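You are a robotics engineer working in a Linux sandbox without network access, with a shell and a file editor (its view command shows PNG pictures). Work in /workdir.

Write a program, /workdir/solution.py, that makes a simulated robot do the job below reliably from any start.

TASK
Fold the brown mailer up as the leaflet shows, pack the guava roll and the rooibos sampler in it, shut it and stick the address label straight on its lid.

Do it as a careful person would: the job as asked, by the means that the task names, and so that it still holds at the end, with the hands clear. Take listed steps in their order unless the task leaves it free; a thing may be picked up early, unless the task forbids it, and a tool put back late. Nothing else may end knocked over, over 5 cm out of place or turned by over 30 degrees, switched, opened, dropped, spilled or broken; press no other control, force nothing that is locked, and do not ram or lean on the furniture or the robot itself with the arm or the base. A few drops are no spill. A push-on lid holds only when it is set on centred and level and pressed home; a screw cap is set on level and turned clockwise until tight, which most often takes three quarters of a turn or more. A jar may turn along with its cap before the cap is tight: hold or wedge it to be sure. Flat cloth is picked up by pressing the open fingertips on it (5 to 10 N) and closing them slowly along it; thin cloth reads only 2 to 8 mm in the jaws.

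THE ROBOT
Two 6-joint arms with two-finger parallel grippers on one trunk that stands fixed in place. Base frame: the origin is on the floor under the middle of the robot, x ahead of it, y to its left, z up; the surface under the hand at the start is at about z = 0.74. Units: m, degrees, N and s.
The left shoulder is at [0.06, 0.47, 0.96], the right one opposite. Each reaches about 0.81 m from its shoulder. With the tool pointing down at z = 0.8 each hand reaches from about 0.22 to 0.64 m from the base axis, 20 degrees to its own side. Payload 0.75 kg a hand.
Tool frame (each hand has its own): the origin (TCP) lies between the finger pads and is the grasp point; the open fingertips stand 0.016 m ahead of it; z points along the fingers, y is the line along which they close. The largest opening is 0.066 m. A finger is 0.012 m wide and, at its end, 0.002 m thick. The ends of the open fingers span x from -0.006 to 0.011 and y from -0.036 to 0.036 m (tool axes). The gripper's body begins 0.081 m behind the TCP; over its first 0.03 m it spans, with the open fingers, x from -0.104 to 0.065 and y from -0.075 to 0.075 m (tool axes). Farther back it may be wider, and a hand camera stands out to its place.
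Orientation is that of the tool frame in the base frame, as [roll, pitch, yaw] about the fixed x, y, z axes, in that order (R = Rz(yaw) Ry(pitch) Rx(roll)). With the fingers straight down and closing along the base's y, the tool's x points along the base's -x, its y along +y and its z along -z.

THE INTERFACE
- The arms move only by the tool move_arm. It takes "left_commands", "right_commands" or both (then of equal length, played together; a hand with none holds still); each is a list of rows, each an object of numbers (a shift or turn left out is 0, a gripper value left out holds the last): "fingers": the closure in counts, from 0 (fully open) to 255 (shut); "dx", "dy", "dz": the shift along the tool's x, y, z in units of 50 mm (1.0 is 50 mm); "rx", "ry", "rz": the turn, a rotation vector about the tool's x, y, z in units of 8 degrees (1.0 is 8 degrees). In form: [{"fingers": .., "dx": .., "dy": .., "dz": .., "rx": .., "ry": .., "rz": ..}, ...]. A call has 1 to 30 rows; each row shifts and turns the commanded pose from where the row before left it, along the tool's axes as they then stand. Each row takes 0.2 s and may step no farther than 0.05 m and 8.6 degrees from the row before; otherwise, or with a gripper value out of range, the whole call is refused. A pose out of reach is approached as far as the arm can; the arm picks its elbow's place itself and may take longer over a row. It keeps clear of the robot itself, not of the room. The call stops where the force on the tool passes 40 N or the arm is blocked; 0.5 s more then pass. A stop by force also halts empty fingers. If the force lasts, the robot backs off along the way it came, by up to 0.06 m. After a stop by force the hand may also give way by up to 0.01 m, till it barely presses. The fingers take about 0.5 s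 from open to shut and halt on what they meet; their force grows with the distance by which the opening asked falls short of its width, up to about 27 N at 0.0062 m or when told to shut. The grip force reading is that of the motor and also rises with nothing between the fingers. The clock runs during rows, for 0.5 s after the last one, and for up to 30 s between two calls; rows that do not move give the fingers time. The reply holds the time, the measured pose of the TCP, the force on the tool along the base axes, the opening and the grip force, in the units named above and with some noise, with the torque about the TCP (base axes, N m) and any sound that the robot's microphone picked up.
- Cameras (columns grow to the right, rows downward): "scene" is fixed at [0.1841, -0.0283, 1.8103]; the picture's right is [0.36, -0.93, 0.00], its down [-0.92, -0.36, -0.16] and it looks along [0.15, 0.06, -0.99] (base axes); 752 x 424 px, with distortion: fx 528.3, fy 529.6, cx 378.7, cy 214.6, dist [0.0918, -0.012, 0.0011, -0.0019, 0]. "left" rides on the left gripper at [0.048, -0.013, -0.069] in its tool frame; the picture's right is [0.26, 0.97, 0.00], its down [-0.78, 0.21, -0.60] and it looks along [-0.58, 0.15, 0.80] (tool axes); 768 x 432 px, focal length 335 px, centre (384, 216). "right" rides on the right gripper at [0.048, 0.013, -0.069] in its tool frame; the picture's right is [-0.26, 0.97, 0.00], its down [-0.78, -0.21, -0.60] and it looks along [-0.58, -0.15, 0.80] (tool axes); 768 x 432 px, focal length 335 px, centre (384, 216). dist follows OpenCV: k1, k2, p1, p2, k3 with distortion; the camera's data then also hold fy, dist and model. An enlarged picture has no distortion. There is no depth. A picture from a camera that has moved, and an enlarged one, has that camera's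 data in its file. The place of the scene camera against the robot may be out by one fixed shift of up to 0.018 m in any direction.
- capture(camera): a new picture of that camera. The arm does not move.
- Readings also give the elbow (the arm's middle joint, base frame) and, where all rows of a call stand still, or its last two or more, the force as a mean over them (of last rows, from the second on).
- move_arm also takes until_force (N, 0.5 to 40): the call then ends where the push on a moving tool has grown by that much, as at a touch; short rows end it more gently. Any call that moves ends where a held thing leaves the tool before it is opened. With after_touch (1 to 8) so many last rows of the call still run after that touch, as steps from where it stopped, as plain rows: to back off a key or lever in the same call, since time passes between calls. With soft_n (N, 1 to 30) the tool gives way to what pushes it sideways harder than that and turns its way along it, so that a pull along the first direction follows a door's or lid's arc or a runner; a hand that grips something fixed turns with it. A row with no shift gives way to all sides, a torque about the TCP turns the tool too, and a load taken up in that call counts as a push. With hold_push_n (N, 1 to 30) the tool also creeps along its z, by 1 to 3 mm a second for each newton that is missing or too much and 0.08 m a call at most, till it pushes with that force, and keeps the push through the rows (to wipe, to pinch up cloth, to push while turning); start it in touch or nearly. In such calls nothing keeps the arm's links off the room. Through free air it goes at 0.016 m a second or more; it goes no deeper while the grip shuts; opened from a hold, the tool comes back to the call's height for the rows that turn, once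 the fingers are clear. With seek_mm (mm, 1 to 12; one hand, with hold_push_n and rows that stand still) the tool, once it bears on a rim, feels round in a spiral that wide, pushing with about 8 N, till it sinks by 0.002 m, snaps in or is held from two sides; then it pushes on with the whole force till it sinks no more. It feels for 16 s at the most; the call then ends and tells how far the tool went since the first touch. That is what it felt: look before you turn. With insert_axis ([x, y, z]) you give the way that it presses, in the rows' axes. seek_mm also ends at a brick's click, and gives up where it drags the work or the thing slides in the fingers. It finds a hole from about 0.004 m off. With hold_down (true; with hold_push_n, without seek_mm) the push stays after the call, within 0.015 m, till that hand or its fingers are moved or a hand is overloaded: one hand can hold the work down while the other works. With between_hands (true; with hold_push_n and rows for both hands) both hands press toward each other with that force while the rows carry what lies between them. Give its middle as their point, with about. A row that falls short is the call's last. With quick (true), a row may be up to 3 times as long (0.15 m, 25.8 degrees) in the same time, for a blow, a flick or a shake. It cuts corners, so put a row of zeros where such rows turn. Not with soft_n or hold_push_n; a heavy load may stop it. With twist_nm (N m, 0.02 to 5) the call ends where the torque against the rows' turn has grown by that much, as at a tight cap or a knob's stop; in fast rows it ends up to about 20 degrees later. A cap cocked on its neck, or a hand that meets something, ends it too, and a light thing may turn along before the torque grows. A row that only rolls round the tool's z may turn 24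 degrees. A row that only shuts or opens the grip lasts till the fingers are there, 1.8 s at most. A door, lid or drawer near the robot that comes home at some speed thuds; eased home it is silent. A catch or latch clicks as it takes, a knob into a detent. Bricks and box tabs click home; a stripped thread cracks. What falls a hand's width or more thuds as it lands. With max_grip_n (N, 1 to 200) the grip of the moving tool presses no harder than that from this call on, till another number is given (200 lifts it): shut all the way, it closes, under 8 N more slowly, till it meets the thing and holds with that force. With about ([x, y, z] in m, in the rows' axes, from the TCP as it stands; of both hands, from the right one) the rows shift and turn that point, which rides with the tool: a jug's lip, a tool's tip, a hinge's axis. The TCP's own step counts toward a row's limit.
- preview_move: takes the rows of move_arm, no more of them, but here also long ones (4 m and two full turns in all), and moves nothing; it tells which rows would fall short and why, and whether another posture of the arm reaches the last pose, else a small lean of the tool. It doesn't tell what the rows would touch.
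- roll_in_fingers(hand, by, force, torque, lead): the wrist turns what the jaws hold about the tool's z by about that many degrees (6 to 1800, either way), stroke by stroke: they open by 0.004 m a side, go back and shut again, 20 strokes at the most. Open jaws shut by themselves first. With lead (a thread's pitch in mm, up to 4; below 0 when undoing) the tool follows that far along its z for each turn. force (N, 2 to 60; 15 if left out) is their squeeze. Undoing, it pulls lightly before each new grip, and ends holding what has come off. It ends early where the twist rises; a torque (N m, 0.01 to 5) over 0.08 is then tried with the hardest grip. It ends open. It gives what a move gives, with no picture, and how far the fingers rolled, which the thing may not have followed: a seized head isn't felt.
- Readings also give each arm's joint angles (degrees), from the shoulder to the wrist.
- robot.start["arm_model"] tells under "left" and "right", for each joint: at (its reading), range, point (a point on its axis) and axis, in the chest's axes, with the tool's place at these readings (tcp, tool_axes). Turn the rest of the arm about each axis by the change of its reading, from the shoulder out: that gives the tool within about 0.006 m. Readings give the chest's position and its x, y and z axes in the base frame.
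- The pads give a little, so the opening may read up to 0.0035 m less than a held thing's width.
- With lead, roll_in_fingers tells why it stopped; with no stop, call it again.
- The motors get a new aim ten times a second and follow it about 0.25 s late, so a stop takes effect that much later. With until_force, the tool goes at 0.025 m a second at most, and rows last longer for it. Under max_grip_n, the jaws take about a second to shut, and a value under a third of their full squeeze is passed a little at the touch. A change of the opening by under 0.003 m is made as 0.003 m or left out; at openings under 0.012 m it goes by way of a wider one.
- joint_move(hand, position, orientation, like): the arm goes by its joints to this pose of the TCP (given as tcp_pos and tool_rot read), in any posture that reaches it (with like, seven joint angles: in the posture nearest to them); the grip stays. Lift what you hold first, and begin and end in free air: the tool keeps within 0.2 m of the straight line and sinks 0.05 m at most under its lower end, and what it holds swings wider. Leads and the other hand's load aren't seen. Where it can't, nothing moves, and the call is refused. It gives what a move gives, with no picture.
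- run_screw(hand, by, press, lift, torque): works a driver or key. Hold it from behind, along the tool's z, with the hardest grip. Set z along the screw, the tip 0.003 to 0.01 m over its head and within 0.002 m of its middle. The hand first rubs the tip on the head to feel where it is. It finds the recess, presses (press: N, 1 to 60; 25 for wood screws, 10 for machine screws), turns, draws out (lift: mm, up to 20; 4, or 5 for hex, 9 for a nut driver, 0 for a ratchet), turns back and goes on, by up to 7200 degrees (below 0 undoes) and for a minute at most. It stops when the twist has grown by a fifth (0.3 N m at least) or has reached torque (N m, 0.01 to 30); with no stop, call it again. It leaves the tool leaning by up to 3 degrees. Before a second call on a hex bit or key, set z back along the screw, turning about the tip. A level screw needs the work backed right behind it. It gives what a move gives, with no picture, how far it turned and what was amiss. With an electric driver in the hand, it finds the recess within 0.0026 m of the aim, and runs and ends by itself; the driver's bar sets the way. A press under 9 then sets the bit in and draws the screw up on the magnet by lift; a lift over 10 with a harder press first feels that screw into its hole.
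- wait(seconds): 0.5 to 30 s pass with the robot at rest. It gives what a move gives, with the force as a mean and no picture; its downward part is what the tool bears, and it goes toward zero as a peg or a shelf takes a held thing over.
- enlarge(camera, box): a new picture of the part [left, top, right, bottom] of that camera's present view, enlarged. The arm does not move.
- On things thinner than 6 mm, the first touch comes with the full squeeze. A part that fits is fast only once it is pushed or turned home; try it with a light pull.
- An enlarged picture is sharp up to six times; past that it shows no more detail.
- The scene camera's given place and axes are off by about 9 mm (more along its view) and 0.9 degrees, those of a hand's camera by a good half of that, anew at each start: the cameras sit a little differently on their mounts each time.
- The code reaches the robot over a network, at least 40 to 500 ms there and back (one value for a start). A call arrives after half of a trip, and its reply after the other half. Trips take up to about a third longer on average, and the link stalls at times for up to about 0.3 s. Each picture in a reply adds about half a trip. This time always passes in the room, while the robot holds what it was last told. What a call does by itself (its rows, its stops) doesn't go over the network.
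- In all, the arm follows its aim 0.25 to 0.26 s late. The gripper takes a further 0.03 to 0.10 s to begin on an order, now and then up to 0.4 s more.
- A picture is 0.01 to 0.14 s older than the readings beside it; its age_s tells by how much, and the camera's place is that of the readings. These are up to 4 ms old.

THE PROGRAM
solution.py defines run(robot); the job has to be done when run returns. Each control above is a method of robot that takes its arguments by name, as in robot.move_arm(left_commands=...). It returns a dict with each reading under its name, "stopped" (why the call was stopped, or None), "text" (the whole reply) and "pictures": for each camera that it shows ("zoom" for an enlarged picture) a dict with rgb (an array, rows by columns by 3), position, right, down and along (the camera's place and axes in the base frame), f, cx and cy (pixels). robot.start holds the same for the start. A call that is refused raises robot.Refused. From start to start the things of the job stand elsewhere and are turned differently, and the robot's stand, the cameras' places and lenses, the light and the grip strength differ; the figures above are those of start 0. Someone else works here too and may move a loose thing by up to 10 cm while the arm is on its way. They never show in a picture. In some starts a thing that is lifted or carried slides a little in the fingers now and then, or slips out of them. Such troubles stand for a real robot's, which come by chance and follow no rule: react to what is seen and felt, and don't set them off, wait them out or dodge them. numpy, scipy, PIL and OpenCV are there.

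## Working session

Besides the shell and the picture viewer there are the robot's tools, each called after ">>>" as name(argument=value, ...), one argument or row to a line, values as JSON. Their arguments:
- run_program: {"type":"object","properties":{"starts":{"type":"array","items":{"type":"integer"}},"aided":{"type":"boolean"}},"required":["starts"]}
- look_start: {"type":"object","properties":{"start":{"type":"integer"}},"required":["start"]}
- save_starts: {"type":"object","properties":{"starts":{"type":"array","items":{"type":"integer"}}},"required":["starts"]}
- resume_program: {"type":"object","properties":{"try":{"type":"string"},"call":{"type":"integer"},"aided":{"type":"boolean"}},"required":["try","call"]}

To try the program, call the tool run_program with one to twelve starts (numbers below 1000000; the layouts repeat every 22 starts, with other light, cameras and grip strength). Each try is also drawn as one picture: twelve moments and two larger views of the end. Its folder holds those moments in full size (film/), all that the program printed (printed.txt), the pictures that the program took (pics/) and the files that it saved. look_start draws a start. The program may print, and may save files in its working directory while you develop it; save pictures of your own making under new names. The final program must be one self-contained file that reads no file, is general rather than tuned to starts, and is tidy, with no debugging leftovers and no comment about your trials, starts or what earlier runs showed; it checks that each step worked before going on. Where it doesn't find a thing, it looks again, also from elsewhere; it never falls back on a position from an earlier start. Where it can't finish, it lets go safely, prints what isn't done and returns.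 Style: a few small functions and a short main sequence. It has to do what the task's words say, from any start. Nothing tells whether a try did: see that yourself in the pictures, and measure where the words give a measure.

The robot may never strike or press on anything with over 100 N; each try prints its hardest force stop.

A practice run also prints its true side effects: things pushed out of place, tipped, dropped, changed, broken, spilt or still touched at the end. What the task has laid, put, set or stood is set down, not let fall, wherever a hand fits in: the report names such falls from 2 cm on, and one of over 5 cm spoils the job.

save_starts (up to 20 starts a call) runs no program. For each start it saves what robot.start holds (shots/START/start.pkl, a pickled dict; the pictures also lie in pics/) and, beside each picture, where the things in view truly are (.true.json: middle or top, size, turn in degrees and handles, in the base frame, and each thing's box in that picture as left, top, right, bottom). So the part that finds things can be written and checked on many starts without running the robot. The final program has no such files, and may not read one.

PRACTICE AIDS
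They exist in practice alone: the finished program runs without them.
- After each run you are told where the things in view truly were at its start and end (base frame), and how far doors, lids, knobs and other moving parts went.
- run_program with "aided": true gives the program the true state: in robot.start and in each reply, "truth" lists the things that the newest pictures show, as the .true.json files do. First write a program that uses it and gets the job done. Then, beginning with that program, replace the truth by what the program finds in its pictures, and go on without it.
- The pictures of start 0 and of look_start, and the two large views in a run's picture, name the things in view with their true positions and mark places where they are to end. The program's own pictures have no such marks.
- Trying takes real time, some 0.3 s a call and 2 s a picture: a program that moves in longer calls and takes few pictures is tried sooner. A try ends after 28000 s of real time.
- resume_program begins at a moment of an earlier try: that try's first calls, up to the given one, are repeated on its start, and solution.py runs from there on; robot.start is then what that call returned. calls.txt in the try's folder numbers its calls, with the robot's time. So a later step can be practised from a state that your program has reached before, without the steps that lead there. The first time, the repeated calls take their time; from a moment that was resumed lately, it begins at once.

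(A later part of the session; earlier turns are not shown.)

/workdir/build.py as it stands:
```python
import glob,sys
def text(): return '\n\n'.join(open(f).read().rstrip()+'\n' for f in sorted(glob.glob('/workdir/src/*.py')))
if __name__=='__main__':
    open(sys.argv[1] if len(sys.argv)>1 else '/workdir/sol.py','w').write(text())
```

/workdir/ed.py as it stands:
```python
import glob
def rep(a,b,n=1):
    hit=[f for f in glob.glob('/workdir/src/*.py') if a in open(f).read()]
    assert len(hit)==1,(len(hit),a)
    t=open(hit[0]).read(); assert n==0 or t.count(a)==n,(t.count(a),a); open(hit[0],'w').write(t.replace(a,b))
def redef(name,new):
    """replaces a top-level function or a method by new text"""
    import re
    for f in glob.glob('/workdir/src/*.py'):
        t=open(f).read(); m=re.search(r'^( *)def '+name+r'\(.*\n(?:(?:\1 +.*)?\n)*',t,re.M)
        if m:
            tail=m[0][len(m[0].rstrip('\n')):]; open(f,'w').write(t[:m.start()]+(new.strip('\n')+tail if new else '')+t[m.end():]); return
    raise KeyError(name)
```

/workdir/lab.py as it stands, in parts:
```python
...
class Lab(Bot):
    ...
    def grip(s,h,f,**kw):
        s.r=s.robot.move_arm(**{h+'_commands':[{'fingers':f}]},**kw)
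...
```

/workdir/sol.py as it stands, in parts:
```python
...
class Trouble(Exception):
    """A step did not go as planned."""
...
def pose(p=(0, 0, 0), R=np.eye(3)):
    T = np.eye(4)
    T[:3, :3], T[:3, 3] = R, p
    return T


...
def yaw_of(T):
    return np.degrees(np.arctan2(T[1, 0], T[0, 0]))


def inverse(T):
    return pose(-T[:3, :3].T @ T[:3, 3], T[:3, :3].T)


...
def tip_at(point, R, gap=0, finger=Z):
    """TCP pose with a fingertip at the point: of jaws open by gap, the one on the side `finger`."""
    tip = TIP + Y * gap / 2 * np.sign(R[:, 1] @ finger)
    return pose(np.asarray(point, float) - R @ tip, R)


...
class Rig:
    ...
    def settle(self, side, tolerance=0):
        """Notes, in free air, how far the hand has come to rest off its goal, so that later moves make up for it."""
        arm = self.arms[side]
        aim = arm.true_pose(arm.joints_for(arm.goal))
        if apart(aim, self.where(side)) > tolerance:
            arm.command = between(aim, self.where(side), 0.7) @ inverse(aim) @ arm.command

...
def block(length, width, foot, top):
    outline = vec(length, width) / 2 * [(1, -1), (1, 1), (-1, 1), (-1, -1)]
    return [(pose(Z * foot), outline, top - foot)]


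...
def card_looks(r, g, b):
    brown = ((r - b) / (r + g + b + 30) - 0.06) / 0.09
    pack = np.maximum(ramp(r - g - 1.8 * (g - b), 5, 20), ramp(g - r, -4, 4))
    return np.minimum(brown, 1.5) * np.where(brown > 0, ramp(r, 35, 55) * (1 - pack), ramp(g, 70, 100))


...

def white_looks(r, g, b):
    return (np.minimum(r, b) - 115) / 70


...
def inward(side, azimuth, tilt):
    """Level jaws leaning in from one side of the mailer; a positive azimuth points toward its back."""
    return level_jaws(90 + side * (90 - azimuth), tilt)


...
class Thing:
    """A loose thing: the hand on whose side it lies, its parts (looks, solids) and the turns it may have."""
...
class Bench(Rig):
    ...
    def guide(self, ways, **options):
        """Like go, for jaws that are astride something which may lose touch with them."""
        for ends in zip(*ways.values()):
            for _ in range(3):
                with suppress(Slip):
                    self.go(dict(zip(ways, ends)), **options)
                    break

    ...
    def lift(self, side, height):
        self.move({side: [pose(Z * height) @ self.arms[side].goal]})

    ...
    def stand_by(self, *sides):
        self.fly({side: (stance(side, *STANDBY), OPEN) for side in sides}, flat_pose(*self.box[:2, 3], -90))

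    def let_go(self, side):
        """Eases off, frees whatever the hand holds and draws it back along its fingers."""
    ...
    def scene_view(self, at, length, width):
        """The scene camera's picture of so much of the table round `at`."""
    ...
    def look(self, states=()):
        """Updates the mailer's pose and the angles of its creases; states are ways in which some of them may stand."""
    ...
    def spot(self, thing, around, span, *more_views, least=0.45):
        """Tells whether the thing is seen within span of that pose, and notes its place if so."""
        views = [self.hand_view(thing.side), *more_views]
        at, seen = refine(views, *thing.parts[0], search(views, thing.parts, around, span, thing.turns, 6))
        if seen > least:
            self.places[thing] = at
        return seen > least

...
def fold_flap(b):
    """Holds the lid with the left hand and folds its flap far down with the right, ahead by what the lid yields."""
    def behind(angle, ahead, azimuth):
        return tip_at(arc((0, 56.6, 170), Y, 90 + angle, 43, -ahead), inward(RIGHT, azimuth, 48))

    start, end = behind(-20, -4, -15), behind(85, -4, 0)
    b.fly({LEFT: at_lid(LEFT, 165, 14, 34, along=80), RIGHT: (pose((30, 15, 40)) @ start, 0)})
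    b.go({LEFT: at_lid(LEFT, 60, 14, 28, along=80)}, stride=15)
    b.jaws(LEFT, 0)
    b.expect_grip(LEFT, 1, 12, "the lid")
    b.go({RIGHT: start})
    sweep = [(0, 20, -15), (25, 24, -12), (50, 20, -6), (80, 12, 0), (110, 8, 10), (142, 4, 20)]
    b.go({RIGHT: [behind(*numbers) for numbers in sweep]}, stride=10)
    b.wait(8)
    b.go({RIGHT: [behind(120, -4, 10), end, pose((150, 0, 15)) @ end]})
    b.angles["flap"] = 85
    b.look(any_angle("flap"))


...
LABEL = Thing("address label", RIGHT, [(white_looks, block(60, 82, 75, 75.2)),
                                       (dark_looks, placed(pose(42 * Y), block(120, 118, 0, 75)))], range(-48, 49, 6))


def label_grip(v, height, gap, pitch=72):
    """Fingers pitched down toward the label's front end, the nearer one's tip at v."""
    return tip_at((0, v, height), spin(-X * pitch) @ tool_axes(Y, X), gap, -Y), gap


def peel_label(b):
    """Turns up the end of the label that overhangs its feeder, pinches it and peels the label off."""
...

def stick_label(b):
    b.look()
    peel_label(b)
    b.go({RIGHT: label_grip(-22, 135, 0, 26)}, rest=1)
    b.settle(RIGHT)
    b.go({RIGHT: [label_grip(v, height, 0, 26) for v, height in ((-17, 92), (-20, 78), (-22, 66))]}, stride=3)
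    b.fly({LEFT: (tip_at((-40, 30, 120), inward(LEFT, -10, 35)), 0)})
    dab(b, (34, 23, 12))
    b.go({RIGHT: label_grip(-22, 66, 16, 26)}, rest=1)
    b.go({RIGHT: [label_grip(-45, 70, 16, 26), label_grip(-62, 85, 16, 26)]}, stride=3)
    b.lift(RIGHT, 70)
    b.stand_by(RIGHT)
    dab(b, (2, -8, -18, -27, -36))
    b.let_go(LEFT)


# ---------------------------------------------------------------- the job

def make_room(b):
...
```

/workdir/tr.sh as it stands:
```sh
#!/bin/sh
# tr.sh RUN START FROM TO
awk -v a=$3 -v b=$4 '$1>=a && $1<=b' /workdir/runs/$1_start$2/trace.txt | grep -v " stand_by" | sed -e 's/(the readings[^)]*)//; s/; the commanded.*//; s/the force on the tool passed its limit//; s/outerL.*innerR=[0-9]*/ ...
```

>>> resume_program(
  try="071_start112",
  call=713,
  aided=true,
)

```text
start 112: the program ran to its end; ended at 1086 s after 192 calls; force stops 0; side effects: none; picture: runs/073_start112/film.png
truly, at the start (base frame, m): brown mailer middle [0.355, -0.009, 0.741], turned -117.0 degrees; guava roll middle [0.417, 0.327, 0.748], turned 60.0 degrees; brown mailer inside top [0.359, -0.011, 0.743], turned -117.0 degrees; rooibos sampler middle [0.297, 0.241, 0.749], turned -104.0 degrees; address label middle [0.305, -0.417, 0.815], turned -74.0 degrees; brown mailer right outer wall middle [0.299, -0.119, 0.741], turned to -0.0 degrees (shut 90.0, open 0.0); brown mailer right front ear middle [0.227, -0.072, 0.741], turned to -0.0 degrees (shut 90.0, open 0.0); brown mailer right wall top middle [0.284, -0.148, 0.741], turned to 0.0 degrees (shut 90.0, open 0.0); brown mailer left front ear middle [0.333, 0.132, 0.741], turned to -0.0 degrees (shut 90.0, open 0.0); brown mailer right inner wall middle [0.269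, -0.176, 0.741], turned to 0.0 degrees (shut 90.0, open 0.0); brown mailer left outer wall middle [0.412, 0.1, 0.741], turned to -0.0 degrees (shut 90.0, open 0.0); brown mailer right back ear middle [0.378, -0.15, 0.741], turned to 0.0 degrees (shut 90.0, open 0.0); brown mailer front wall middle [0.279, 0.03, 0.741], turned to 0.0 degrees (shut 90.0, open 0.0); brown mailer left wall top middle [0.427, 0.129, 0.741], turned to 0.0 degrees (shut 90.0, open 0.0); brown mailer left inner wall middle [0.442, 0.158, 0.741], turned to 0.0 degrees (shut 90.0, open 0.0); brown mailer back wall middle [0.432, -0.049, 0.741], turned to -0.0 degrees (shut 90.0, open 0.0)
truly, at the end (base frame, m): brown mailer inside top [0.359, 0.016, 0.743], turned -82.0 degrees; address label middle [0.358, 0.016, 0.8], turned -83.0 degrees; brown mailer right wall top middle [0.367, -0.074, 0.801], turned to 82.5 degrees (shut 90.0, open 0.0); brown mailer right outer wall middle [0.367, -0.077, 0.771], turned to 89.6 degrees (shut 90.0, open 0.0); brown mailer left wall top middle [0.343, 0.105, 0.801], turned to 85.7 degrees (shut 90.0, open 0.0); brown mailer right inner wall middle [0.366, -0.07, 0.772], turned to 96.7 degrees (shut 90.0, open 0.0); brown mailer right lid wing middle [0.366, -0.061, 0.777], turned to 103.2 degrees (shut 90.0, open 0.0); label feeder middle [0.345, -0.405, 0.777], turned -74.0 degrees; brown mailer left outer wall middle [0.342, 0.108, 0.771], turned to 89.5 degrees (shut 90.0, open 0.0); brown mailer left inner wall middle [0.343, 0.101, 0.772], turned to 93.6 degrees (shut 90.0, open 0.0); brown mailer left lid wing middle [0.345, 0.092, 0.777], turned to 103.2 degrees (shut 90.0, open 0.0); brown mailer lid middle [0.355, 0.015, 0.798], turned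 to 91.5 degrees (shut 90.0, open 0.0); white plug middle [0.274, 0.466, 0.746], turned -179.0 degrees; brown mailer tuck flap middle [0.302, 0.008, 0.77], turned to 88.0 degrees (shut 90.0, open 0.0); brown mailer front wall middle [0.298, 0.008, 0.771], turned to 89.4 degrees (shut 90.0, open 0.0); brown mailer back wall middle [0.41, 0.023, 0.771], turned to 90.9 degrees (shut 90.0, open 0.0)
truly, parts that move: brown mailer right outer wall turns from 90 (shut) to 0 (open) degrees: -0 at the start, -0 to 89.6 on the way, 89.6 at the end; brown mailer right front ear turns from 90 (shut) to 0 (open) degrees: -0 at the start, -0 to 89.5 on the way, 89.5 at the end; brown mailer right wall top turns from 90 (shut) to 0 (open) degrees: 0 at the start, 0 to 82.5 on the way, 82.5 at the end; brown mailer left front ear turns from 90 (shut) to 0 (open) degrees: -0 at the start, -0 to 89.5 on the way, 89.5 at the end; brown mailer right inner wall turns from 90 (shut) to 0 (open) degrees: 0 at the start, 0 to 96.8 on the way, 96.7 at the end; brown mailer left outer wall turns from 90 (shut) to 0 (open) degrees: -0 at the start, -0 to 89.5 on the way, 89.5 at the end; brown mailer right back ear turns from 90 (shut) to 0 (open) degrees: 0 at the start, 0 to 89.5 on the way, 89.5 at the end; brown mailer front wall turns from 90 (shut) to 0 (open) degrees: 0 at the start, 0 to 89.5 on the way, 89.4 at the end
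DONE
```

```bash
cd /workdir && ./tr.sh 073 112 720 990 130 
```

```text
721 fold_f:1316 L(-58,54,139)e(2,-2,-2)F(-6,-10,4)g27.9 B(2,4,1,-0) 
723 fold_f:1317 L(-57,55,140)e(3,-1,-1)F(-4,-7,5)g1.7 B(2,3,2,-0) LG=4 
725 fold_f:1319 R(3,77,207)e(3,2,-2)F(-2,2,4)g0.0 B(2,3,2,-1) 
727 fold_f:1321 R(6,42,209)e(6,6,-4)F(-12,21,-1)g0.0 B(2,-2,1,-3) Tuck=11 
729 fold_f:1321 R(6,28,206)e(6,12,7)F(-8,19,2)g0.0 B(3,-2,1,-4) Tuck=23 
731 fold_f:1321 R(4,21,197)e(4,10,15)F(-5,13,4)g0.0 B(3,-2,1,-4) Tuck=43 
733 fold_f:1321 R(1,18,183)e(1,6,17)F(-7,12,5)g0.0 B(3,-2,1,-4) Tuck=69 
735 fold_f:1321 R(-3,18,166)e(-3,-1,18)F(-7,6,4)g0.0 B(3,-1,2,-2) Tuck=106 
737 fold_f:1321 R(-8,29,154)e(-8,-5,20)F(1,-3,16)g0.0 B(2,4,4,1)t3 Tuck=125 
738 fold_f:1322 B(2,4,4,1)t2 
740 fold_f:1323 R(-1,17,156)e(-1,-1,4)F(-1,-1,-5)g0.0 B(2,4,3,1)t1 Tuck=115 
742 fold_f:1323 R(1,16,178)e(1,2,1)F(8,-10,0)g0.0 B(2,4,1,1) Tuck=86 
744 fold_f:1323 R(150,16,193)e(-0,1,-0)F(-6,10,-4)g0.0 B(2,4,2,-0) Tuck=75 
747 fold_f:1325 LOOK [-2.5 -2.5  0.2] 0.91 wallb=89 lid=0 wallf=90 wingL=5  flap=78 | LG=5 LWT=86 LbE=90 LfE=90 LiW=94 LoW=90 RWT=
749 fold_l:1339 R(156,93,128)e(1,-0,-0)F(4,-12,2)g40.1 B(2,3,1,-1) 
751 pinch_:1330 R(111,93,128)e(0,-1,-0)F(6,-13,3)g40.1 B(2,3,1,-1) 
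753 pinch_:1331 R(52,56,127)e(8,4,-1)F(16,-13,7)g5.1 B(-5,5,2,-2) RG=172 
755 fold_l:1341 L(-55,54,140)e(3,-3,-1)F(-4,-7,4)g27.9 B(-11,2,2,-2) 
757 fold_l:1342 L(-149,56,127)e(1,-0,-1)F(4,12,-6)g27.9 B(-11,2,2,-2) 
759 fold_l:1342 L(-144,94,127)e(0,0,-2)F(-4,-13,1)g40.5 B(-12,2,2,-2) 
761 pinch_:1330 L(-110,93,126)e(1,-1,-3)F(-6,-12,2)g40.5 B(-12,2,2,-2) 
763 pinch_:1331 L(-51,57,127)e(-7,5,-2)F(-16,-11,7)g7.1 B(-3,6,2,-1) LG=172 
765 fold_l:1344 L(-50,41,124)e(-6,7,-1)F(-7,9,-7)g7.1 R(53,43,124)e(8,8,-1)F(6,11,-6)g5.4 B(-3,8,1,-1) Lid=13 
767 fold_l:1344 L(-51,26,117)e(-6,7,0)F(-6,9,1)g7.1 R(52,27,118)e(8,9,1)F(6,10,-7)g5.4 B(-4,10,2,-1) Lid=27 
769 fold_l:1344 L(-51,13,105)e(-6,8,0)F(-10,4,6)g7.1 R(52,15,107)e(8,10,1)F(11,2,8)g5.4 B(-3,11,1,-1) Lid=43 
771 fold_l:1344 L(-51,5,93)e(-6,9,0)F(-9,6,5)g7.1 R(52,7,94)e(8,10,2)F(10,3,6)g5.4 B(-4,12,1,-1) Lid=56 
772 fold_l:1345 B(-4,12,1,-1) 
774 fold_l:1346 L(-51,28,118)e(-7,7,-1)F(-13,-2,-2)g7.1 R(52,30,118)e(7,9,-0)F(11,-3,-2)g5.4 B(-4,10,1,-1) Lid=27 
776 fold_l:1348 L(-50,16,118)e(2,-3,1)F(3,7,-3)g30.3 R(52,17,116)e(-0,-2,-1)F(-5,10,-3)g30.6 B(-5,10,1,-1) LG=146 RG=134 
778 fold_l:1348 L(-56,10,114)e(2,-1,0)F(5,9,-8)g50.0 R(58,10,112)e(-0,-1,-2)F(-5,9,-8)g50.3 B(-6,10,1,-1) LG=108 RG=110 
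780 fold_l:1348 L(-64,6,111)e(2,-0,0)F(5,8,-8)g66.0 R(65,5,110)e(-1,-1,-0)F(-5,8,-8)g66.0 B(-6,10,1,-1) LG=104 RG=104 
782 fold_l:1348 L(-98,6,111)e(2,-0,0)F(6,7,-8)g66.0 R(100,5,111)e(-0,-1,-0)F(-4,7,-9)g66.0 B(-6,10,1,-1) 
784 fold_l:1348 L(-149,9,112)e(1,-1,-1)F(5,8,-9)g66.0 R(150,9,112)e(-0,-0,-0)F(-5,8,-7)g66.0 B(-6,10,1,-1) 
787 ## 13 shut the lid t=978 box (392,16,-88)
790 shut_l:1359 LOOK [-0.6 -4.   0.3] 0.98 wallb=89 lid=29 wallf=89 wingL=99  flap=71 wingR=102 | LG=104 LWT=86 LbE=90 LfE=90 LiW=
792 shut_l:1360 R(118,19,163)e(3,1,-1)F(7,-14,1)g66.0 B(1,4,1,-1) 
794 shut_l:1361 R(16,9,139)e(1,1,5)F(-11,16,0)g66.0 B(1,4,1,-1) 
796 shut_l:1366 R(15,-1,124)e(0,2,-3)F(-12,17,-2)g66.0 B(1,4,1,-1) Lid=36 Tuck=84 
798 shut_l:1366 R(16,-12,111)e(1,2,-1)F(-12,14,-2)g62.6 B(1,4,1,-1) Lid=47 Tuck=88 
800 shut_l:1366 R(13,-15,101)e(-2,-2,2)F(-10,8,-1)g47.6 B(-1,7,1,-1) Lid=54 Tuck=110 
802 shut_l:1366 R(13,-19,91)e(-2,-2,2)F(-10,9,-2)g47.6 B(-2,8,1,0) Lid=62 Tuck=107 
804 shut_l:1366 R(13,-22,83)e(-2,-2,2)F(-9,7,-2)g47.6 B(-2,9,1,0) Lid=68 
806 shut_l:1366 R(13,-25,75)e(-2,-3,2)F(-9,7,-3)g47.6 B(-2,9,1,0) Lid=73 Tuck=102 
808 shut_l:1366 R(14,-31,78)e(-1,2,1)F(8,-7,5)g66.0 B(-1,8,1,-1) Lid=76 
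810 shut_l:1366 R(14,-34,70)e(-1,2,2)F(-2,4,7)g65.6 B(-1,7,1,-1) Lid=84 Tuck=95 
812 shut_l:1366 R(14,-34,63)e(-1,2,3)F(-1,3,7)g66.0 B(-1,7,1,-1) Lid=90 Tuck=90 
814 shut_l:1367 R(15,-35,61)e(0,1,1)F(-1,0,15)g66.0 B(-1,7,1,-1) 
816 shut_l:1369 R(16,-37,108)e(1,-1,-2)F(-0,-1,-7)g65.6 B(2,5,1,-1) 
821 shut_l:1371 LOOK [-4.  -3.8  0.2] 0.99 wallb=90 lid=105 wallf=89 wingL=99  flap=77 wingR=102 | LG=103 LWT=86 LfE=90 LiW=94 Lid
821 ## 14 stick the label on t=1003 box (399,26,-89)
824 stick_:1415 LOOK [-3.6 -3.8  0.2] 0.98 wallb=90 lid=98 wallf=89 wingL=99  flap=82 wingR=102 | LG=103 LWT=86 LiW=94 Lid=91 LoW=
826 find:883 R(421,-170,265)e(-0,0,-5)F(-3,10,2)g65.6 B(4,4,1,-0) 
828 find:884 SPOT addre True (306,-415,-73) true (305,-417,75,-74,0)
830 peel_l:1394 R(479,-107,144)e(-1,-1,-1)F(-0,2,4)g65.6 B(4,4,1,-0) 
831 peel_l:1395 SPOT addre True (306,-415,-73) true (305,-417,75,-74,0)
833 peel_l:1398 R(442,-125,85)e(-1,-2,0)F(0,1,7)g59.5 B(4,4,1,-0) 
835 peel_l:1401 R(445,-131,86)e(-0,1,0)F(-2,9,0)g0.0 B(4,4,1,-0) 
837 peel_l:1402 R(437,-100,161)e(-0,-0,1)F(-1,2,-8)g0.0 B(4,4,1,-0) 
839 stick_:1417 R(0,-22,133)e(0,0,-2)F(13,-3,3)g0.0 B(4,4,1,-0) 
841 stick_:1419 R(1,-19,64)e(1,3,-2)F(11,-4,6)g0.0 B(4,4,1,-0) 
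843 stick_:1420 L(-42,30,120)e(-2,-0,-0)F(-9,-11,1)g0.0 B(4,3,1,-0) 
845 dab:1409 L(-1,35,71)e(-1,1,1)F(-11,-11,3)g0.0 B(4,3,1,-0) 
847 dab:1410 L(-1,36,64)e(-1,2,4)F(-1,2,13)g0.0 B(4,3,1,-0) 
849 dab:1411 L(-1,36,71)e(-1,2,1)F(2,2,-7)g0.0 B(4,3,1,-0) 
851 dab:1409 L(-0,24,70)e(-0,1,0)F(12,13,-5)g0.0 B(4,3,1,-0) 
853 dab:1410 L(-2,22,64)e(-2,-1,4)F(-9,-7,15)g0.0 B(4,3,1,-0) 
855 dab:1411 L(-0,24,69)e(-0,1,-1)F(-3,-2,-6)g0.0 B(4,3,1,1) 
857 dab:1409 L(1,11,70)e(1,-1,-0)F(12,13,-5)g0.0 B(4,3,1,1) 
859 dab:1410 L(-1,11,63)e(-1,-1,3)F(-14,-12,15)g0.0 B(4,4,1,1) 
861 dab:1411 L(-1,12,69)e(-1,0,-1)F(-2,-3,-6)g0.0 B(4,4,1,1) 
863 stick_:1422 R(-0,-14,75)e(-0,5,2)F(-12,3,-8)g16.0 B(3,4,1,-0) 
865 stick_:1423 R(4,-56,89)e(4,3,-4)F(-14,5,-9)g16.0 B(3,-43,1,6) 
867 stick_:1424 R(3,-56,158)e(3,2,-4)F(1,1,-6)g16.0 B(4,-46,1,7) 
871 dab:1409 L(0,2,70)e(0,0,-0)F(11,13,-5)g0.0 B(4,-46,1,7) 
873 dab:1410 L(-0,2,64)e(-0,-0,4)F(-8,-4,14)g0.0 B(5,-46,2,7) 
875 dab:1411 L(0,3,69)e(0,1,-1)F(-1,-2,-8)g0.0 B(5,-46,1,7) 
877 dab:1409 L(1,-7,71)e(1,1,1)F(11,12,-6)g0.0 B(5,-46,1,7) 
879 dab:1410 L(1,-8,64)e(1,0,4)F(-4,-2,14)g0.0 B(6,-46,2,7) 
881 dab:1411 L(1,-7,72)e(1,1,2)F(3,4,-6)g0.0 B(6,-46,1,7) 
883 dab:1409 L(0,-18,71)e(0,0,1)F(9,11,-6)g0.0 B(6,-46,1,7) 
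885 dab:1410 L(0,-19,64)e(0,-1,4)F(-6,-2,13)g0.0 B(7,-45,1,7) 
887 dab:1411 L(0,-18,71)e(0,0,1)F(1,1,-6)g0.0 B(7,-45,1,7) 
889 dab:1409 L(-0,-28,71)e(-0,-1,1)F(11,11,-5)g0.0 B(7,-45,1,7) 
891 dab:1410 L(-1,-28,64)e(-1,-1,4)F(-10,-6,16)g0.0 B(8,-45,1,7) 
893 dab:1411 L(0,-27,69)e(0,0,-1)F(-1,-0,-7)g0.0 B(8,-45,1,7) 
895 dab:1409 L(1,-37,70)e(1,-1,-0)F(11,12,-5)g0.0 B(8,-45,1,7) 
897 dab:1410 L(-0,-38,63)e(-0,-2,3)F(-12,-9,15)g0.0 B(8,-44,1,7) 
899 dab:1411 L(-0,-36,70)e(-0,-0,-0)F(-1,-2,-7)g0.0 B(9,-44,1,7) 
901 let_go:792 L(0,-37,71)e(0,-1,1)F(2,-0,-6)g0.0 B(9,-44,1,7) 
903 let_go:796 L(-43,-29,130)e(-0,-0,-1)F(10,10,-5)g0.0 B(9,-44,1,7) 
```

```bash
cd /workdir && python build.py solution_backup.py; python -c "
import cv2
im=cv2.imread('runs/073_start112/film.png'); cv2.imwrite('v/o.png',im[615:985])"; cat v/s_label.py | cut -c1-220
```

```text
import sys; sys.path.insert(0,'/workdir')
from ops import *
CK='shut'
def main(b):
    B=b.box; t=b.robot.truth['address label']; c=np.array(t['centre'])*1000-TABLE; L=b.box=flat_pose(*c[:2],t['yaw'])
    R=label_grip(72,0,1); P=lambda v,z,g:(tip_at((0,v,z),R,g,-Y),g)
    b.fly({1:P(-40,130,60)}); b.go({1:[P(-48,90,60),P(-48,75,60)]},stride=10,rest=1); b.settle(1); b.go({1:[P(-48,63,60),P(-38,63,60)]},stride=3)
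    b.go({1:[P(-33,75,50),P(-29,84,30),P(-28,86,0)]},stride=3,rest=2); lsay(b,'pinch'); b.snap(1)
    b.go({1:[P(-18,112,0),P(5,160,0)]},stride=5); lsay(b,'peel'); b.box=B
    R=label_grip(26,0,1); b.go({1:P(-29,125,0)},rest=1); b.settle(1); lsay(b,'hover'); b.zoom((0,0,60),300); b.mark('hover')
    b.go({1:P(-24,92,0)},stride=4); lsay(b,'touch'); b.go({1:[P(-27,78,0),P(-29,66,0)]},stride=3); lsay(b,'laid'); b.zoom((0,0,60),300)
    RL=inward(-1,-10,35); b.fly({-1:(tip_at((-40,30,120),RL),0)}); press(b,-1,(0,32),RL,0,59,6); lift_off(b,-1,15);  press(b,-1,(0,5),RL,0,59,6); lsay(b,'pressed')
    b.go({1:P(-29,66,16)},rest=1); b.go({1:[P(-50,70,16),P(-70,85,16)]},stride=3); lsay(b,'out'); b.snap(-1); lift_off(b,1,80)
    for v in(-15,-33): lift_off(b,-1,15);  press(b,-1,(0,v),RL,0,59,6)
    lift_off(b,-1,40); b.fly({-1:tip_at((-230,-30,170),inward(-1,20,40))}); lsay(b,'done')
    b.box=L; R=label_grip(80,0,1); b.fly({1:P(-35,120,0)}); b.go({1:P(-35,55,0)}); b.go({1:P(-8,55,0)},stride=3); lsay(b,'pushed'); b.go({1:[P(-35,55,0),P(-35,120,0)]}); b.box=B; b.zoom((0,0,60),300)
run=runner(main,CK)
```

View /workdir/v/o.png

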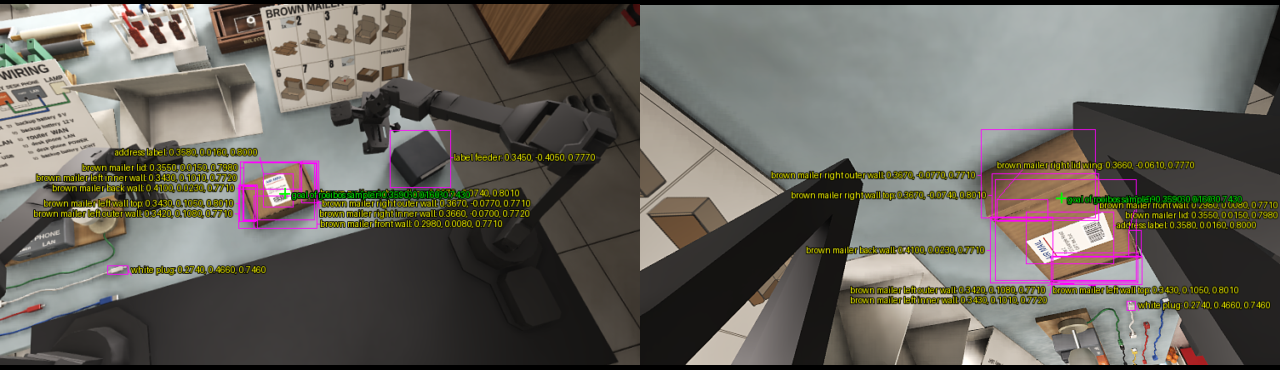

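```bash
cd /workdir
python - <<'EOF'
from ed import *
rep("(50, 20, -6), (80, 12, 0), (110, 8, 10), (142, 4, 20)]","(50, 22, -6), (80, 19, 0), (110, 18, 10), (138, 16, 20)]")
rep('''def white_looks(''','''def pale_looks(r, g, b):
    return -card_looks(r, g, b)


def white_looks(''')
rep('''range(-48, 49, 6))
''','''range(-48, 49, 6))
LAID_LABEL = Thing("address label", LEFT, [(pale_looks, block(60, 82, 60.5, 60.7))], range(-32, 33, 4))
''')
redef('dab','''def label_on_lid(b):
    """The label's pose in the mailer's frame."""
    if not b.spot(LAID_LABEL, b.box, (42, 30), b.scene_view(b.box, 260, 200), least=0.35):
        raise Trouble("the label is not on the lid")
    return inverse(b.box) @ b.places[LAID_LABEL]


def lay_label(b):
    """Lays the label loosely on the lid till it is seen to lie straight in the middle; returns the frame of its grip."""
    frame = b.box
    for tries_left in (2, 1, 0):
        b.go({RIGHT: label_grip(-22, 135, 0, 26)}, frame, stride=15, rest=1)
        b.settle(RIGHT)
        b.go({RIGHT: [label_grip(v, height, 0, 26) for v, height in ((-17, 92), (-20, 78), (-22, 66))]}, frame, stride=3)
        off = label_on_lid(b)
        if not tries_left or abs(yaw_of(off)) < 2.5 and np.linalg.norm(off[:2, 3]) < 8:
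            return frame
        frame = b.box @ inverse(off) @ inverse(b.box) @ frame


def dab(b, places):
    """Presses the label onto the lid at these places along it, and stays on the last."""
    for v in places:
        b.go({LEFT: [b.raised(LEFT, 10), tip_at((0, v, 70), DABBING)]}, stride=15)
        b.go({LEFT: tip_at((0, v, 60), DABBING)}, stride=3, push=-5 * Z)
''')
redef('stick_label','''def stick_label(b):
    b.look()
    if LAID_LABEL not in b.places:
        peel_label(b)
        frame = lay_label(b)
        b.fly({LEFT: (tip_at((-40, 30, 110), DABBING), 0)})
        dab(b, (34, 23, 12))
        b.go({RIGHT: label_grip(-22, 66, 16, 26)}, frame, rest=1)
        b.guide({RIGHT: [label_grip(-45, 70, 16, 26), label_grip(-62, 85, 16, 26)]}, frame=frame, stride=3)
        b.lift(RIGHT, 70)
        b.stand_by(RIGHT)
        b.look()
    dab(b, (2, -8, -18, -27, -36))
    b.let_go(LEFT)
    b.look()
    if abs(yaw_of(label_on_lid(b))) > 6:
        raise Trouble("the label is askew")
''')
rep('''LAID_LABEL = Thing(''','''DABBING = inward(LEFT, -10, 35)
LAID_LABEL = Thing(''')
rep("[b.raised(LEFT, 10), tip_at","[pose(10 * Z) @ inverse(b.box) @ b.arms[LEFT].goal, tip_at")
EOF
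./tr.sh 070 111 520 625 150 | grep -v "fold_e"
```

```text
535 straig:1119 R(114,105,121)e(2,0,-3)F(12,-22,3)g0.0 B(-1,2,1,1) bW=90 
537 straig:1120 R(116,51,121)e(4,3,-3)F(-11,22,-4)g0.0 B(-1,-0,1,0) RG=7 
539 straig:1121 R(171,108,120)e(6,3,-4)F(-10,25,-4)g0.0 B(-1,-0,1,0) RG=1 
541 straig:1124 R(79,-79,50)e(1,1,2)F(11,-9,2)g0.0 B(-1,-0,1,0) 
543 straig:1125 R(80,-56,49)e(2,-1,1)F(15,-14,4)g0.0 B(-2,3,1,2) 
545 straig:1126 R(140,-81,81)e(0,4,1)F(-10,8,-5)g0.0 B(-2,3,1,2) 
547 raise_:1143 R(192,-2,96)e(2,1,-1)F(9,-12,0)g65.7 B(-2,3,1,2) 
549 raise_:1144 R(195,-6,27)e(-2,-0,0)F(9,-9,3)g65.7 B(-2,3,1,2) RoW=11 
551 rub_up:768 R(195,-6,15)e(-1,-0,0)F(10,-11,4)g65.7 B(-2,3,1,2) RoW=3 
553 rub_up:770 R(193,-4,5)e(-3,2,3)F(7,-7,6)g65.7 B(-2,3,1,2) RWT=28 RoW=0 
555 rub_up:771 R(176,-3,4)e(4,3,2)F(14,-11,5)g66.1 B(-2,3,1,2) RWT=39 RoW=4 
557 rub_up:773 R(160,-3,44)e(-12,-1,4)F(-12,13,-4)g65.7 B(-2,3,1,2) RoW=10 
559 raise_:1146 R(57,-2,117)e(2,1,-2)F(21,-16,-3)g65.7 B(-2,3,1,2) 
560 raise_:1147 B(-2,3,1,2) 
562 raise_:1148 R(187,-3,110)e(2,0,-1)F(-10,12,-3)g65.7 B(-2,3,1,1) RWT=48 
565 raise_:1149 LOOK [-1.1  0.9 -0.2] 0.59 wallb=91 lid=0 wallf=91 wingL=10 outerL=89 innerL=105 outerR=22 | LG=12 LWT=87 LbE=90 LfE=90 LiW=93 LoW=90 
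567 raise_:1143 R(192,-2,97)e(2,1,-0)F(8,-12,2)g65.7 B(1,-1,1,-0) 
569 raise_:1144 R(198,-5,26)e(1,-0,0)F(9,-11,3)g65.7 B(1,-1,1,-0) RWT=45 
571 rub_up:768 R(198,-7,15)e(1,-1,0)F(11,-12,3)g65.7 B(1,-1,1,-0) RWT=42 RoW=2 
573 rub_up:770 R(194,-5,4)e(-2,1,2)F(9,-10,6)g65.7 B(1,-1,1,-0) RWT=27 
575 rub_up:771 R(176,-1,4)e(5,5,2)F(15,-13,7)g66.1 B(2,-1,1,-0) RWT=39 
577 rub_up:773 R(159,-3,43)e(-14,-3,3)F(-12,13,-6)g65.7 B(2,-1,1,-0) RoW=10 
579 raise_:1146 R(56,-2,118)e(1,1,-1)F(21,-18,-2)g65.7 B(2,-1,1,-0) 
580 raise_:1147 B(2,-1,1,-0) 
582 raise_:1148 R(186,-3,110)e(-0,1,-2)F(-10,14,-3)g65.7 B(2,-1,1,-0) RWT=50 
585 raise_:1149 LOOK [-1.7  0.8 -0.3] 0.6 wallb=92 lid=-1 wallf=92 wingL=9 outerL=89 innerL=108 outerR=17 | LG=12 LWT=87 LbE=90 LfE=90 LiW=93 LoW=90 R
587 raise_:1143 R(190,-3,94)e(0,0,-4)F(3,-5,1)g65.7 B(2,-1,1,-0) 
589 raise_:1144 R(195,-5,26)e(-1,0,-1)F(10,-11,4)g65.7 B(2,-1,1,-0) RWT=46 
591 rub_up:768 R(195,-6,14)e(-1,0,-0)F(11,-12,2)g65.7 B(2,-1,1,-0) RoW=2 
593 rub_up:770 R(195,-5,4)e(-2,1,2)F(9,-11,7)g65.7 B(2,-1,1,-0) RWT=26 
595 rub_up:771 R(176,-3,4)e(5,3,1)F(13,-13,5)g66.1 B(2,-2,1,-0) RWT=39 
597 rub_up:773 R(160,-5,43)e(-13,-3,3)F(-12,14,-5)g65.7 B(2,-2,1,-0) RoW=9 
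599 raise_:1146 R(57,-3,116)e(2,1,-3)F(19,-18,-2)g65.7 B(2,-2,1,-0) 
600 raise_:1147 B(2,-2,1,-0) 
602 raise_:1148 R(188,-3,110)e(2,1,-2)F(-11,13,-4)g65.7 B(2,-2,1,-0) RWT=49 
605 raise_:1149 LOOK [-1.6  1.8  0.2] 0.59 wallb=92 lid=-0 wallf=93 wingL=9 outerL=89 innerL=110 outerR=26 | LG=12 LWT=87 LbE=90 LfE=90 LiW=93 LoW=90 
607 stradd:1169 R(248,-14,67)e(2,-1,-2)F(-3,2,3)g65.7 B(2,-2,1,-0) 
609 stradd:1170 R(87,-15,68)e(1,1,-2)F(12,-11,2)g65.7 B(2,-2,1,-0) RoW=16 
611 guide:743 R(74,-12,50)e(2,0,-1)F(14,-13,2)g49.4 B(2,-2,1,-0) 
613 guide:743 R(75,-11,35)e(1,-0,-2)F(17,-16,2)g45.2 B(2,-2,1,-0) 
615 guide:743 R(80,-10,25)e(1,-1,-1)F(21,-17,2)g35.7 B(2,-2,1,-0) 
617 guide:743 R(80,-8,6)e(2,0,-0)F(-6,5,5)g35.7 B(2,-2,1,-0) RoW=8 
619 guide:743 R(84,-6,9)e(1,2,2)F(17,-14,-0)g25.8 B(2,-2,1,-0) 
621 guide:743 R(86,-6,10)e(0,2,1)F(9,-8,3)g20.1 B(2,-2,1,-0) 
623 guide:743 R(90,-6,15)e(-0,2,4)F(11,-11,-2)g12.2 B(2,-2,1,-0) 
625 guide:743 R(90,-6,15)e(0,2,2)F(-1,0,0)g1.9 B(2,-2,2,-0) RfE=89 
625 !! Trying to fold the right side: the fingers do not have the side wall squeezed shut
```

```bash
cd /workdir && ./tr.sh 070 111 462 500 130 | grep -v "fold_e"; echo; grep -E "rub_up|raise_sid" runs/070_start115/trace.txt | awk '$1>300' | sed 's/wallb.*outerL=[0-9]*//' | cut -c1-120
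```

```text
465 straig:1119 R(115,105,121)e(3,0,-3)F(9,-15,4)g0.0 B(2,0,1,0) 
467 straig:1120 R(115,51,121)e(3,3,-3)F(-8,16,-6)g0.0 B(2,0,2,0) Lid=5 RG=7 bW=91 
469 straig:1121 R(168,106,120)e(3,1,-4)F(-7,16,-6)g0.0 B(2,0,1,0) Lid=1 RG=1 
471 straig:1124 R(79,-78,48)e(1,2,0)F(12,-6,2)g0.0 B(2,0,1,0) RfE=92 
473 straig:1125 R(79,-56,48)e(1,-1,-0)F(13,-12,5)g0.0 B(1,2,2,1) fW=91 
475 straig:1126 R(141,-84,80)e(1,1,0)F(-9,5,-5)g0.0 B(1,3,1,1) 
477 raise_:1143 R(192,-2,96)e(2,1,-1)F(8,-10,0)g66.1 B(1,2,1,1) 
479 raise_:1144 R(197,-4,26)e(1,1,0)F(7,-8,4)g66.1 B(1,2,1,1) 
481 rub_up:768 R(197,-5,14)e(0,1,-0)F(9,-8,3)g66.1 B(1,2,1,1) 
483 rub_up:770 R(195,-5,4)e(-1,1,1)F(6,-5,7)g66.1 B(1,2,1,1) 
485 rub_up:771 R(185,-1,2)e(14,5,0)F(26,-14,14)g66.1 B(-0,3,1,1) 
487 rub_up:773 R(176,2,42)e(-6,2,2)F(-3,9,-5)g66.1 B(-3,6,1,1) RWT=10 RiW=10 RoW=7 
489 raise_:1146 R(88,23,116)e(0,0,0)F(-8,7,3)g66.1 B(-13,15,2,5)t1 RWT=19 RoW=57  STOP stopped in row 17 (right hand):  at 40 N 
489 !! Trying to fold the right side: stopped in row 17 (right hand):  at 40 N 
491 let_go:788 L(-104,-10,26)e(-14,8,-1)F(-1,-0,-4)g8.7 B(-13,14,2,4) RiW=7 
493 let_go:790 L(-104,-9,26)e(-15,9,-1)F(1,2,-4)g33.8 B(-24,15,4,3)t1 RWT=16 RoW=53 
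495 let_go:792 L(-101,-6,113)e(-11,12,11)F(-2,-0,-7)g33.8 B(-32,-3,34,-2)t20 RoW=58 
499 let_go:788 R(88,23,116)e(-0,-0,-0)F(4,-3,1)g66.1 B(-61,8,1,6) 

396 raise_sid:1143 L(-190,-4,98)e(0,-0,1)F(-8,-12,-0)g66.0 B(-2,-1,1,-1) 
398 raise_sid:1144 L(-195,-5,28)e(1,0,2)F(-8,-11,3)g66.0 B(-2,-1,1,-1) 
400 rub_up:768 L(-195,-7,15)e(1,-1,1)F(-8,-11,3)g66.0 B(-2,-1,1,-1) 
402 rub_up:770 L(-194,-4,4)e(2,2,2)F(-5,-5,8)g66.0 B(-2,-1,1,-1) 
404 rub_up:771 L(-183,-2,3)e(-12,4,1)F(-21,-15,10)g66.0 B(-2,-1,1,-1) 
406 rub_up:773 L(-175,0,41)e(5,1,2)F(3,10,-5)g66.0 B(-2,0,1,-1) LWT=14 LiW=14 LoW=4 
408 raise_sid:1146 L(-58,-1,119)e(-3,2,0)F(-17,-14,-1)g66.0 B(-2,0,1,-1) LiW=8 
409 raise_sid:1147 B(-2,0,1,-1) 
411 raise_sid:1148 L(-187,-4,110)e(-1,-1,-1)F(9,11,-5)g66.0 B(-2,0,1,-1) LWT=7 LiW=1 LoW=43 
414 raise_sid:1149 LOOK [ 3.8  1.2 -0.2] 0.76  | LG=12 LWT=7 LoW=43 bW=82 fW=85
539 raise_sid:1143 R(192,-3,96)e(2,1,-1)F(9,-10,-0)g65.8 B(-4,1,1,2) 
541 raise_sid:1144 R(196,-4,26)e(-0,1,0)F(7,-8,4)g65.8 B(-4,1,1,2) 
543 rub_up:768 R(196,-6,14)e(-0,0,-0)F(10,-10,3)g65.8 B(-4,1,1,2) 
545 rub_up:770 R(196,-5,4)e(-0,1,1)F(8,-9,9)g65.8 B(-4,1,1,2) 
547 rub_up:771 R(182,-2,3)e(11,4,1)F(22,-12,11)g66.0 B(-4,1,1,2) 
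549 rub_up:773 R(175,0,42)e(-4,1,2)F(-7,13,-4)g66.0 B(-6,2,1,2) RWT=12 RiW=11 RoW=6 
551 raise_sid:1146 R(58,-3,119)e(2,1,-0)F(16,-12,-0)g65.8 B(-6,2,1,2) 
552 raise_sid:1147 B(-6,2,1,2) 
554 raise_sid:1148 R(188,-3,111)e(2,-0,-1)F(-9,10,-4)g65.8 B(-6,2,1,2) RWT=0 RiW=0 
557 raise_sid:1149 LOOK [ 4.3  1.1 -0.1] 0.72  innerL=99 outerR=-1 | LG=12 LWT=90 LbE=90 LfE=90 LiW=90 LoW=90 bW=91 fW=9
559 raise_sid:1143 R(193,-3,98)e(3,0,0)F(7,-11,2)g65.8 B(-4,-1,1,0) 
561 raise_sid:1144 R(198,-4,26)e(1,1,-0)F(9,-9,4)g65.8 B(-4,-1,1,0) RoW=0 
563 rub_up:768 R(198,-6,14)e(1,-0,-1)F(9,-11,3)g65.8 B(-4,-1,1,0) 
565 rub_up:770 R(196,-6,3)e(-0,-0,1)F(10,-12,8)g66.0 B(-4,-1,1,0) 
567 rub_up:771 R(183,-3,3)e(11,3,1)F(23,-15,12)g66.0 B(-4,-1,1,0) 
569 rub_up:773 R(175,-1,41)e(-4,1,1)F(-3,10,-5)g66.0 B(-5,-0,1,0) RWT=13 RiW=12 RoW=4 
571 raise_sid:1146 R(57,-3,119)e(2,0,-0)F(15,-12,-0)g65.8 B(-5,-1,1,0) 
572 raise_sid:1147 B(-5,-1,1,0) 
574 raise_sid:1148 R(186,-4,111)e(1,-0,-1)F(-9,10,-4)g65.8 B(-5,-1,1,0) RWT=0 RiW=0 
577 raise_sid:1149 LOOK [ 4.2  1.9 -0.1] 0.71  innerL=99 outerR=-1 | LG=12 LWT=90 LbE=90 LfE=90 LiW=90 LoW=90 bW=91 fW=9
579 raise_sid:1143 R(191,-3,99)e(1,0,1)F(-2,3,4)g65.8 B(-4,-2,1,0) 
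581 raise_sid:1144 R(196,-6,27)e(0,-1,1)F(8,-9,4)g65.8 B(-4,-2,1,0) RoW=0 
583 rub_up:768 R(196,-7,14)e(-0,-1,0)F(9,-11,3)g65.8 B(-4,-2,1,0) 
585 rub_up:770 R(195,-5,4)e(-2,1,2)F(5,-5,6)g65.8 B(-4,-2,1,0) 
587 rub_up:771 R(183,-3,3)e(11,2,1)F(22,-14,12)g66.0 B(-4,-2,1,0) 
589 rub_up:773 R(174,-1,41)e(-4,1,2)F(-2,8,-4)g66.0 B(-4,-1,1,0) RWT=14 RiW=14 RoW=4 
591 raise_sid:1146 R(58,-2,119)e(2,2,-0)F(16,-12,-0)g65.8 B(-4,-1,1,0) RWT=18 RiW=8 
592 raise_sid:1147 B(-4,-2,1,0) 
594 raise_sid:1148 R(187,-2,112)e(1,1,-0)F(-10,11,-5)g65.8 B(-4,-2,1,0) RWT=9 RiW=1 
597 raise_sid:1149 LOOK [ 4.5  2.1 -0.1] 0.76  innerL=99 outerR=48 | LG=12 LWT=90 LbE=90 LfE=90 LiW=90 LoW=90 RWT=9 bW=9
```

```bash
cd /workdir && cat v/state_at.py | head -20; python v/state_at.py 'straighte:1119' bW,Lid,RG,LG,fW 070 | cut -c1-150
```

```text
import glob,re,sys
pat,keys=sys.argv[1],sys.argv[2].split(',')
for d in sorted(sum([glob.glob(f'runs/{r}_*') for r in sys.argv[3:]],[])):
    st={}
    for l in open(d+'/trace.txt'):
        old=dict(st); st.update({k:int(v) for k,v in re.findall(r' (\w+)=(-?\d+)',l.split('|')[-1])})
        if re.search(pat,l): print(d[5:],l.split()[0],(re.search(r'[LR]\(.*?\)e\(.*?\)',l) or [''])[0],*[f'{k}={old.get(k,0)}'+(f'>{st[k]}' if st.get(k,0)!=old.get(k,0) else '') for k in keys])
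070_start110 393 L(-115,104,121)e(-3,-1,-3) bW=77 Lid=0 RG=0 LG=10 fW=80
070_start110 570 R(119,103,123)e(7,-2,-1) bW=88 Lid=0 RG=0 LG=12 fW=88
070_start111 320 L(-114,108,132)e(-2,3,8) bW=76 Lid=2 RG=0 LG=13 fW=81
070_start111 465 R(115,105,121)e(3,0,-3) bW=88 Lid=2 RG=0 LG=13 fW=88
070_start111 535 R(114,105,121)e(2,0,-3) bW=87>90 Lid=1 RG=1 LG=12 fW=91
070_start111 657 R(115,104,120)e(3,-1,-4) bW=91 Lid=1 RG=1 LG=12 fW=91
070_start111 697 R(114,106,119)e(2,1,-5) bW=91 Lid=1 RG=3 LG=6 fW=90
070_start112 346 L(-116,105,121)e(-4,-0,-3) bW=76 Lid=1 RG=0 LG=8 fW=82
070_start112 515 R(114,105,119)e(2,0,-5) bW=88 Lid=1 RG=-3 LG=12 fW=88
070_start115 384 L(-114,108,120)e(-2,3,-4) bW=77 Lid=0 RG=0 LG=10 fW=81
070_start115 527 R(116,104,121)e(4,-1,-3) bW=88 Lid=0 RG=0 LG=12 fW=88
070_start122 334 L(-115,107,121)e(-3,2,-3) bW=76 Lid=2 RG=0 LG=10 fW=81
070_start122 511 R(115,104,122)e(3,-1,-2) bW=88 Lid=2 RG=0 LG=12 fW=88
070_start129 311 L(-114,104,121)e(-2,-1,-3) bW=78 Lid=2 RG=0 LG=10 fW=80
070_start129 456 R(116,104,120)e(4,-1,-4) bW=88 Lid=2 RG=0 LG=14 fW=88
070_start129 538 R(114,103,121)e(2,-2,-3) bW=91 Lid=2 RG=1 LG=12 fW=91
070_start129 600 R(115,105,120)e(3,-0,-4) bW=89 Lid=-1 RG=3 LG=6 fW=89
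070_start129 640 R(115,104,121)e(3,-1,-3) bW=91 Lid=2 RG=7 LG=6 fW=89
```

```bash
cd /workdir && ./tr.sh 070 110 176 228 130 | grep -E "rub_|pinch_|!!" | cut -c1-110; echo; ./tr.sh 070 110 62 81 150 | tail -6; ./tr.sh 070 115 109 113 170;  ./tr.sh 070 115 58 64 170
```

```text
177 pinch_:968 LOOK [ 2.1 -1.5  0.3] 0.85 wallb=-1 lid=2 |
179 pinch_:969 L(-116,183,95)e(-5,4,3)F(-12,-13,2)g66.0 B(-2,2,2,-0) 
181 rub_up:768 L(-113,180,13)e(-2,1,0)F(-1,-0,3)g66.0 B(-2,2,2,-0) 
183 rub_up:770 L(-112,179,3)e(-1,-0,3)F(-7,-6,10)g65.7 B(-2,2,2,-0) 
185 rub_up:771 L(-96,187,3)e(-9,8,3)F(-27,-18,13)g66.0 B(-2,3,2,-1) 
187 rub_up:773 L(-80,178,36)e(12,-8,-2)F(0,-2,-7)g66.0 B(-3,5,2,-2) 
189 pinch_:971 L(-109,178,50)e(-2,-0,-4)F(10,17,-5)g66.0 B(-3,5,2,-2) 
191 pinch_:972 L(-109,180,109)e(-1,1,-4)F(-1,-2,-7)g66.0 B(-3,5,2,-2) 
194 pinch_:974 L(-129,183,111)e(-1,-1,-4)F(6,14,-5)g66.0 B(-3,5,2,-2) 
196 pinch_:975 L(-125,185,35)e(-1,1,3)F(-5,-12,6)g66.0 B(-3,5,2,-2) 
198 pinch_:976 L(-80,186,43)e(2,2,-1)F(-7,-11,6)g66.0 B(-3,5,2,-2) 
200 pinch_:977 L(-99,186,19)e(1,1,-0)F(-6,-12,6)g0.0 B(-3,5,2,-2) 
200 !! Trying to raise the back wall: the fingers do not have the wing
218 pinch_:965 R(33,184,111)e(-2,-1,1)F(10,-11,2)g0.0 B(-2,2,2,-0) 
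227 pinch_:968 LOOK [ 1.8 -1.5  0.1] 0.84 wallb=1 lid=-1 |

70 press:763 R(115,17,4)e(-1,2,-0)F(-2,4,10)g0.0 B(-0,3,1,-0) 
72 square:936 L(-18,131,4)e(-2,-2,0)F(-16,-7,16)g0.0 R(156,-30,4)e(-3,4,0)F(-6,14,12)g0.0 B(40,6,1,-21) 
74 square:939 L(-15,131,4)e(-1,-4,0)F(-15,-8,15)g0.0 R(158,-33,5)e(-5,5,1)F(-8,17,11)g0.0 B(41,5,1,-22) 
76 square:939 L(-15,131,4)e(-1,-6,0)F(-13,-8,15)g0.0 R(159,-35,5)e(-5,4,1)F(-7,17,11)g0.0 B(41,5,1,-22) 
78 square:940 L(-16,132,93)e(-1,1,-1)F(-3,-1,-8)g0.0 R(158,-36,95)e(-1,-1,0)F(1,-2,-8)g0.0 B(42,5,2,-22) 
81 !! Trying to lay the mailer square: the mailer did not come along
109 press:763 R(113,87,5)e(-3,3,1)F(-4,2,-4)g0.0 B(-2,-3,1,-0) 
111 press:763 R(113,87,4)e(-3,3,0)F(-1,1,13)g0.0 B(-2,-3,1,-0) 
113 square:936 L(-131,4,9)e(0,0,0)F(-8,-13,4)g0.0 R(86,97,5)e(0,0,0)F(-1,-0,-0)g0.2 B(-18,-6,2,6)  STOP stopped in row 6 (right hand):  at 46 N 
113 !! Trying to lay the mailer square: stopped in row 6 (right hand):  at 46 N 
58 shove:898 L(-378,72,121)e(-4,-0,2)F(1,-16,1)g0.0 B(-2,-3,1,-0) 
60 shove:899 L(-378,72,29)e(-3,-1,-0)F(0,-2,3)g0.0 B(-2,-3,1,-0) 
62 shove:901 L(-412,50,13)e(15,6,4)F(7,30,-11)g0.0 B(-2,-3,1,-0) 
64 shove:902 L(-400,40,23)e(0,0,0)F(-1,6,2)g0.0 B(-2,-3,1,-0)  STOP stopped in row 5 (left hand):  at 40 N 
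64 !! Trying to find the other things and make room: stopped in row 5 (left hand):  at 40 N 
```

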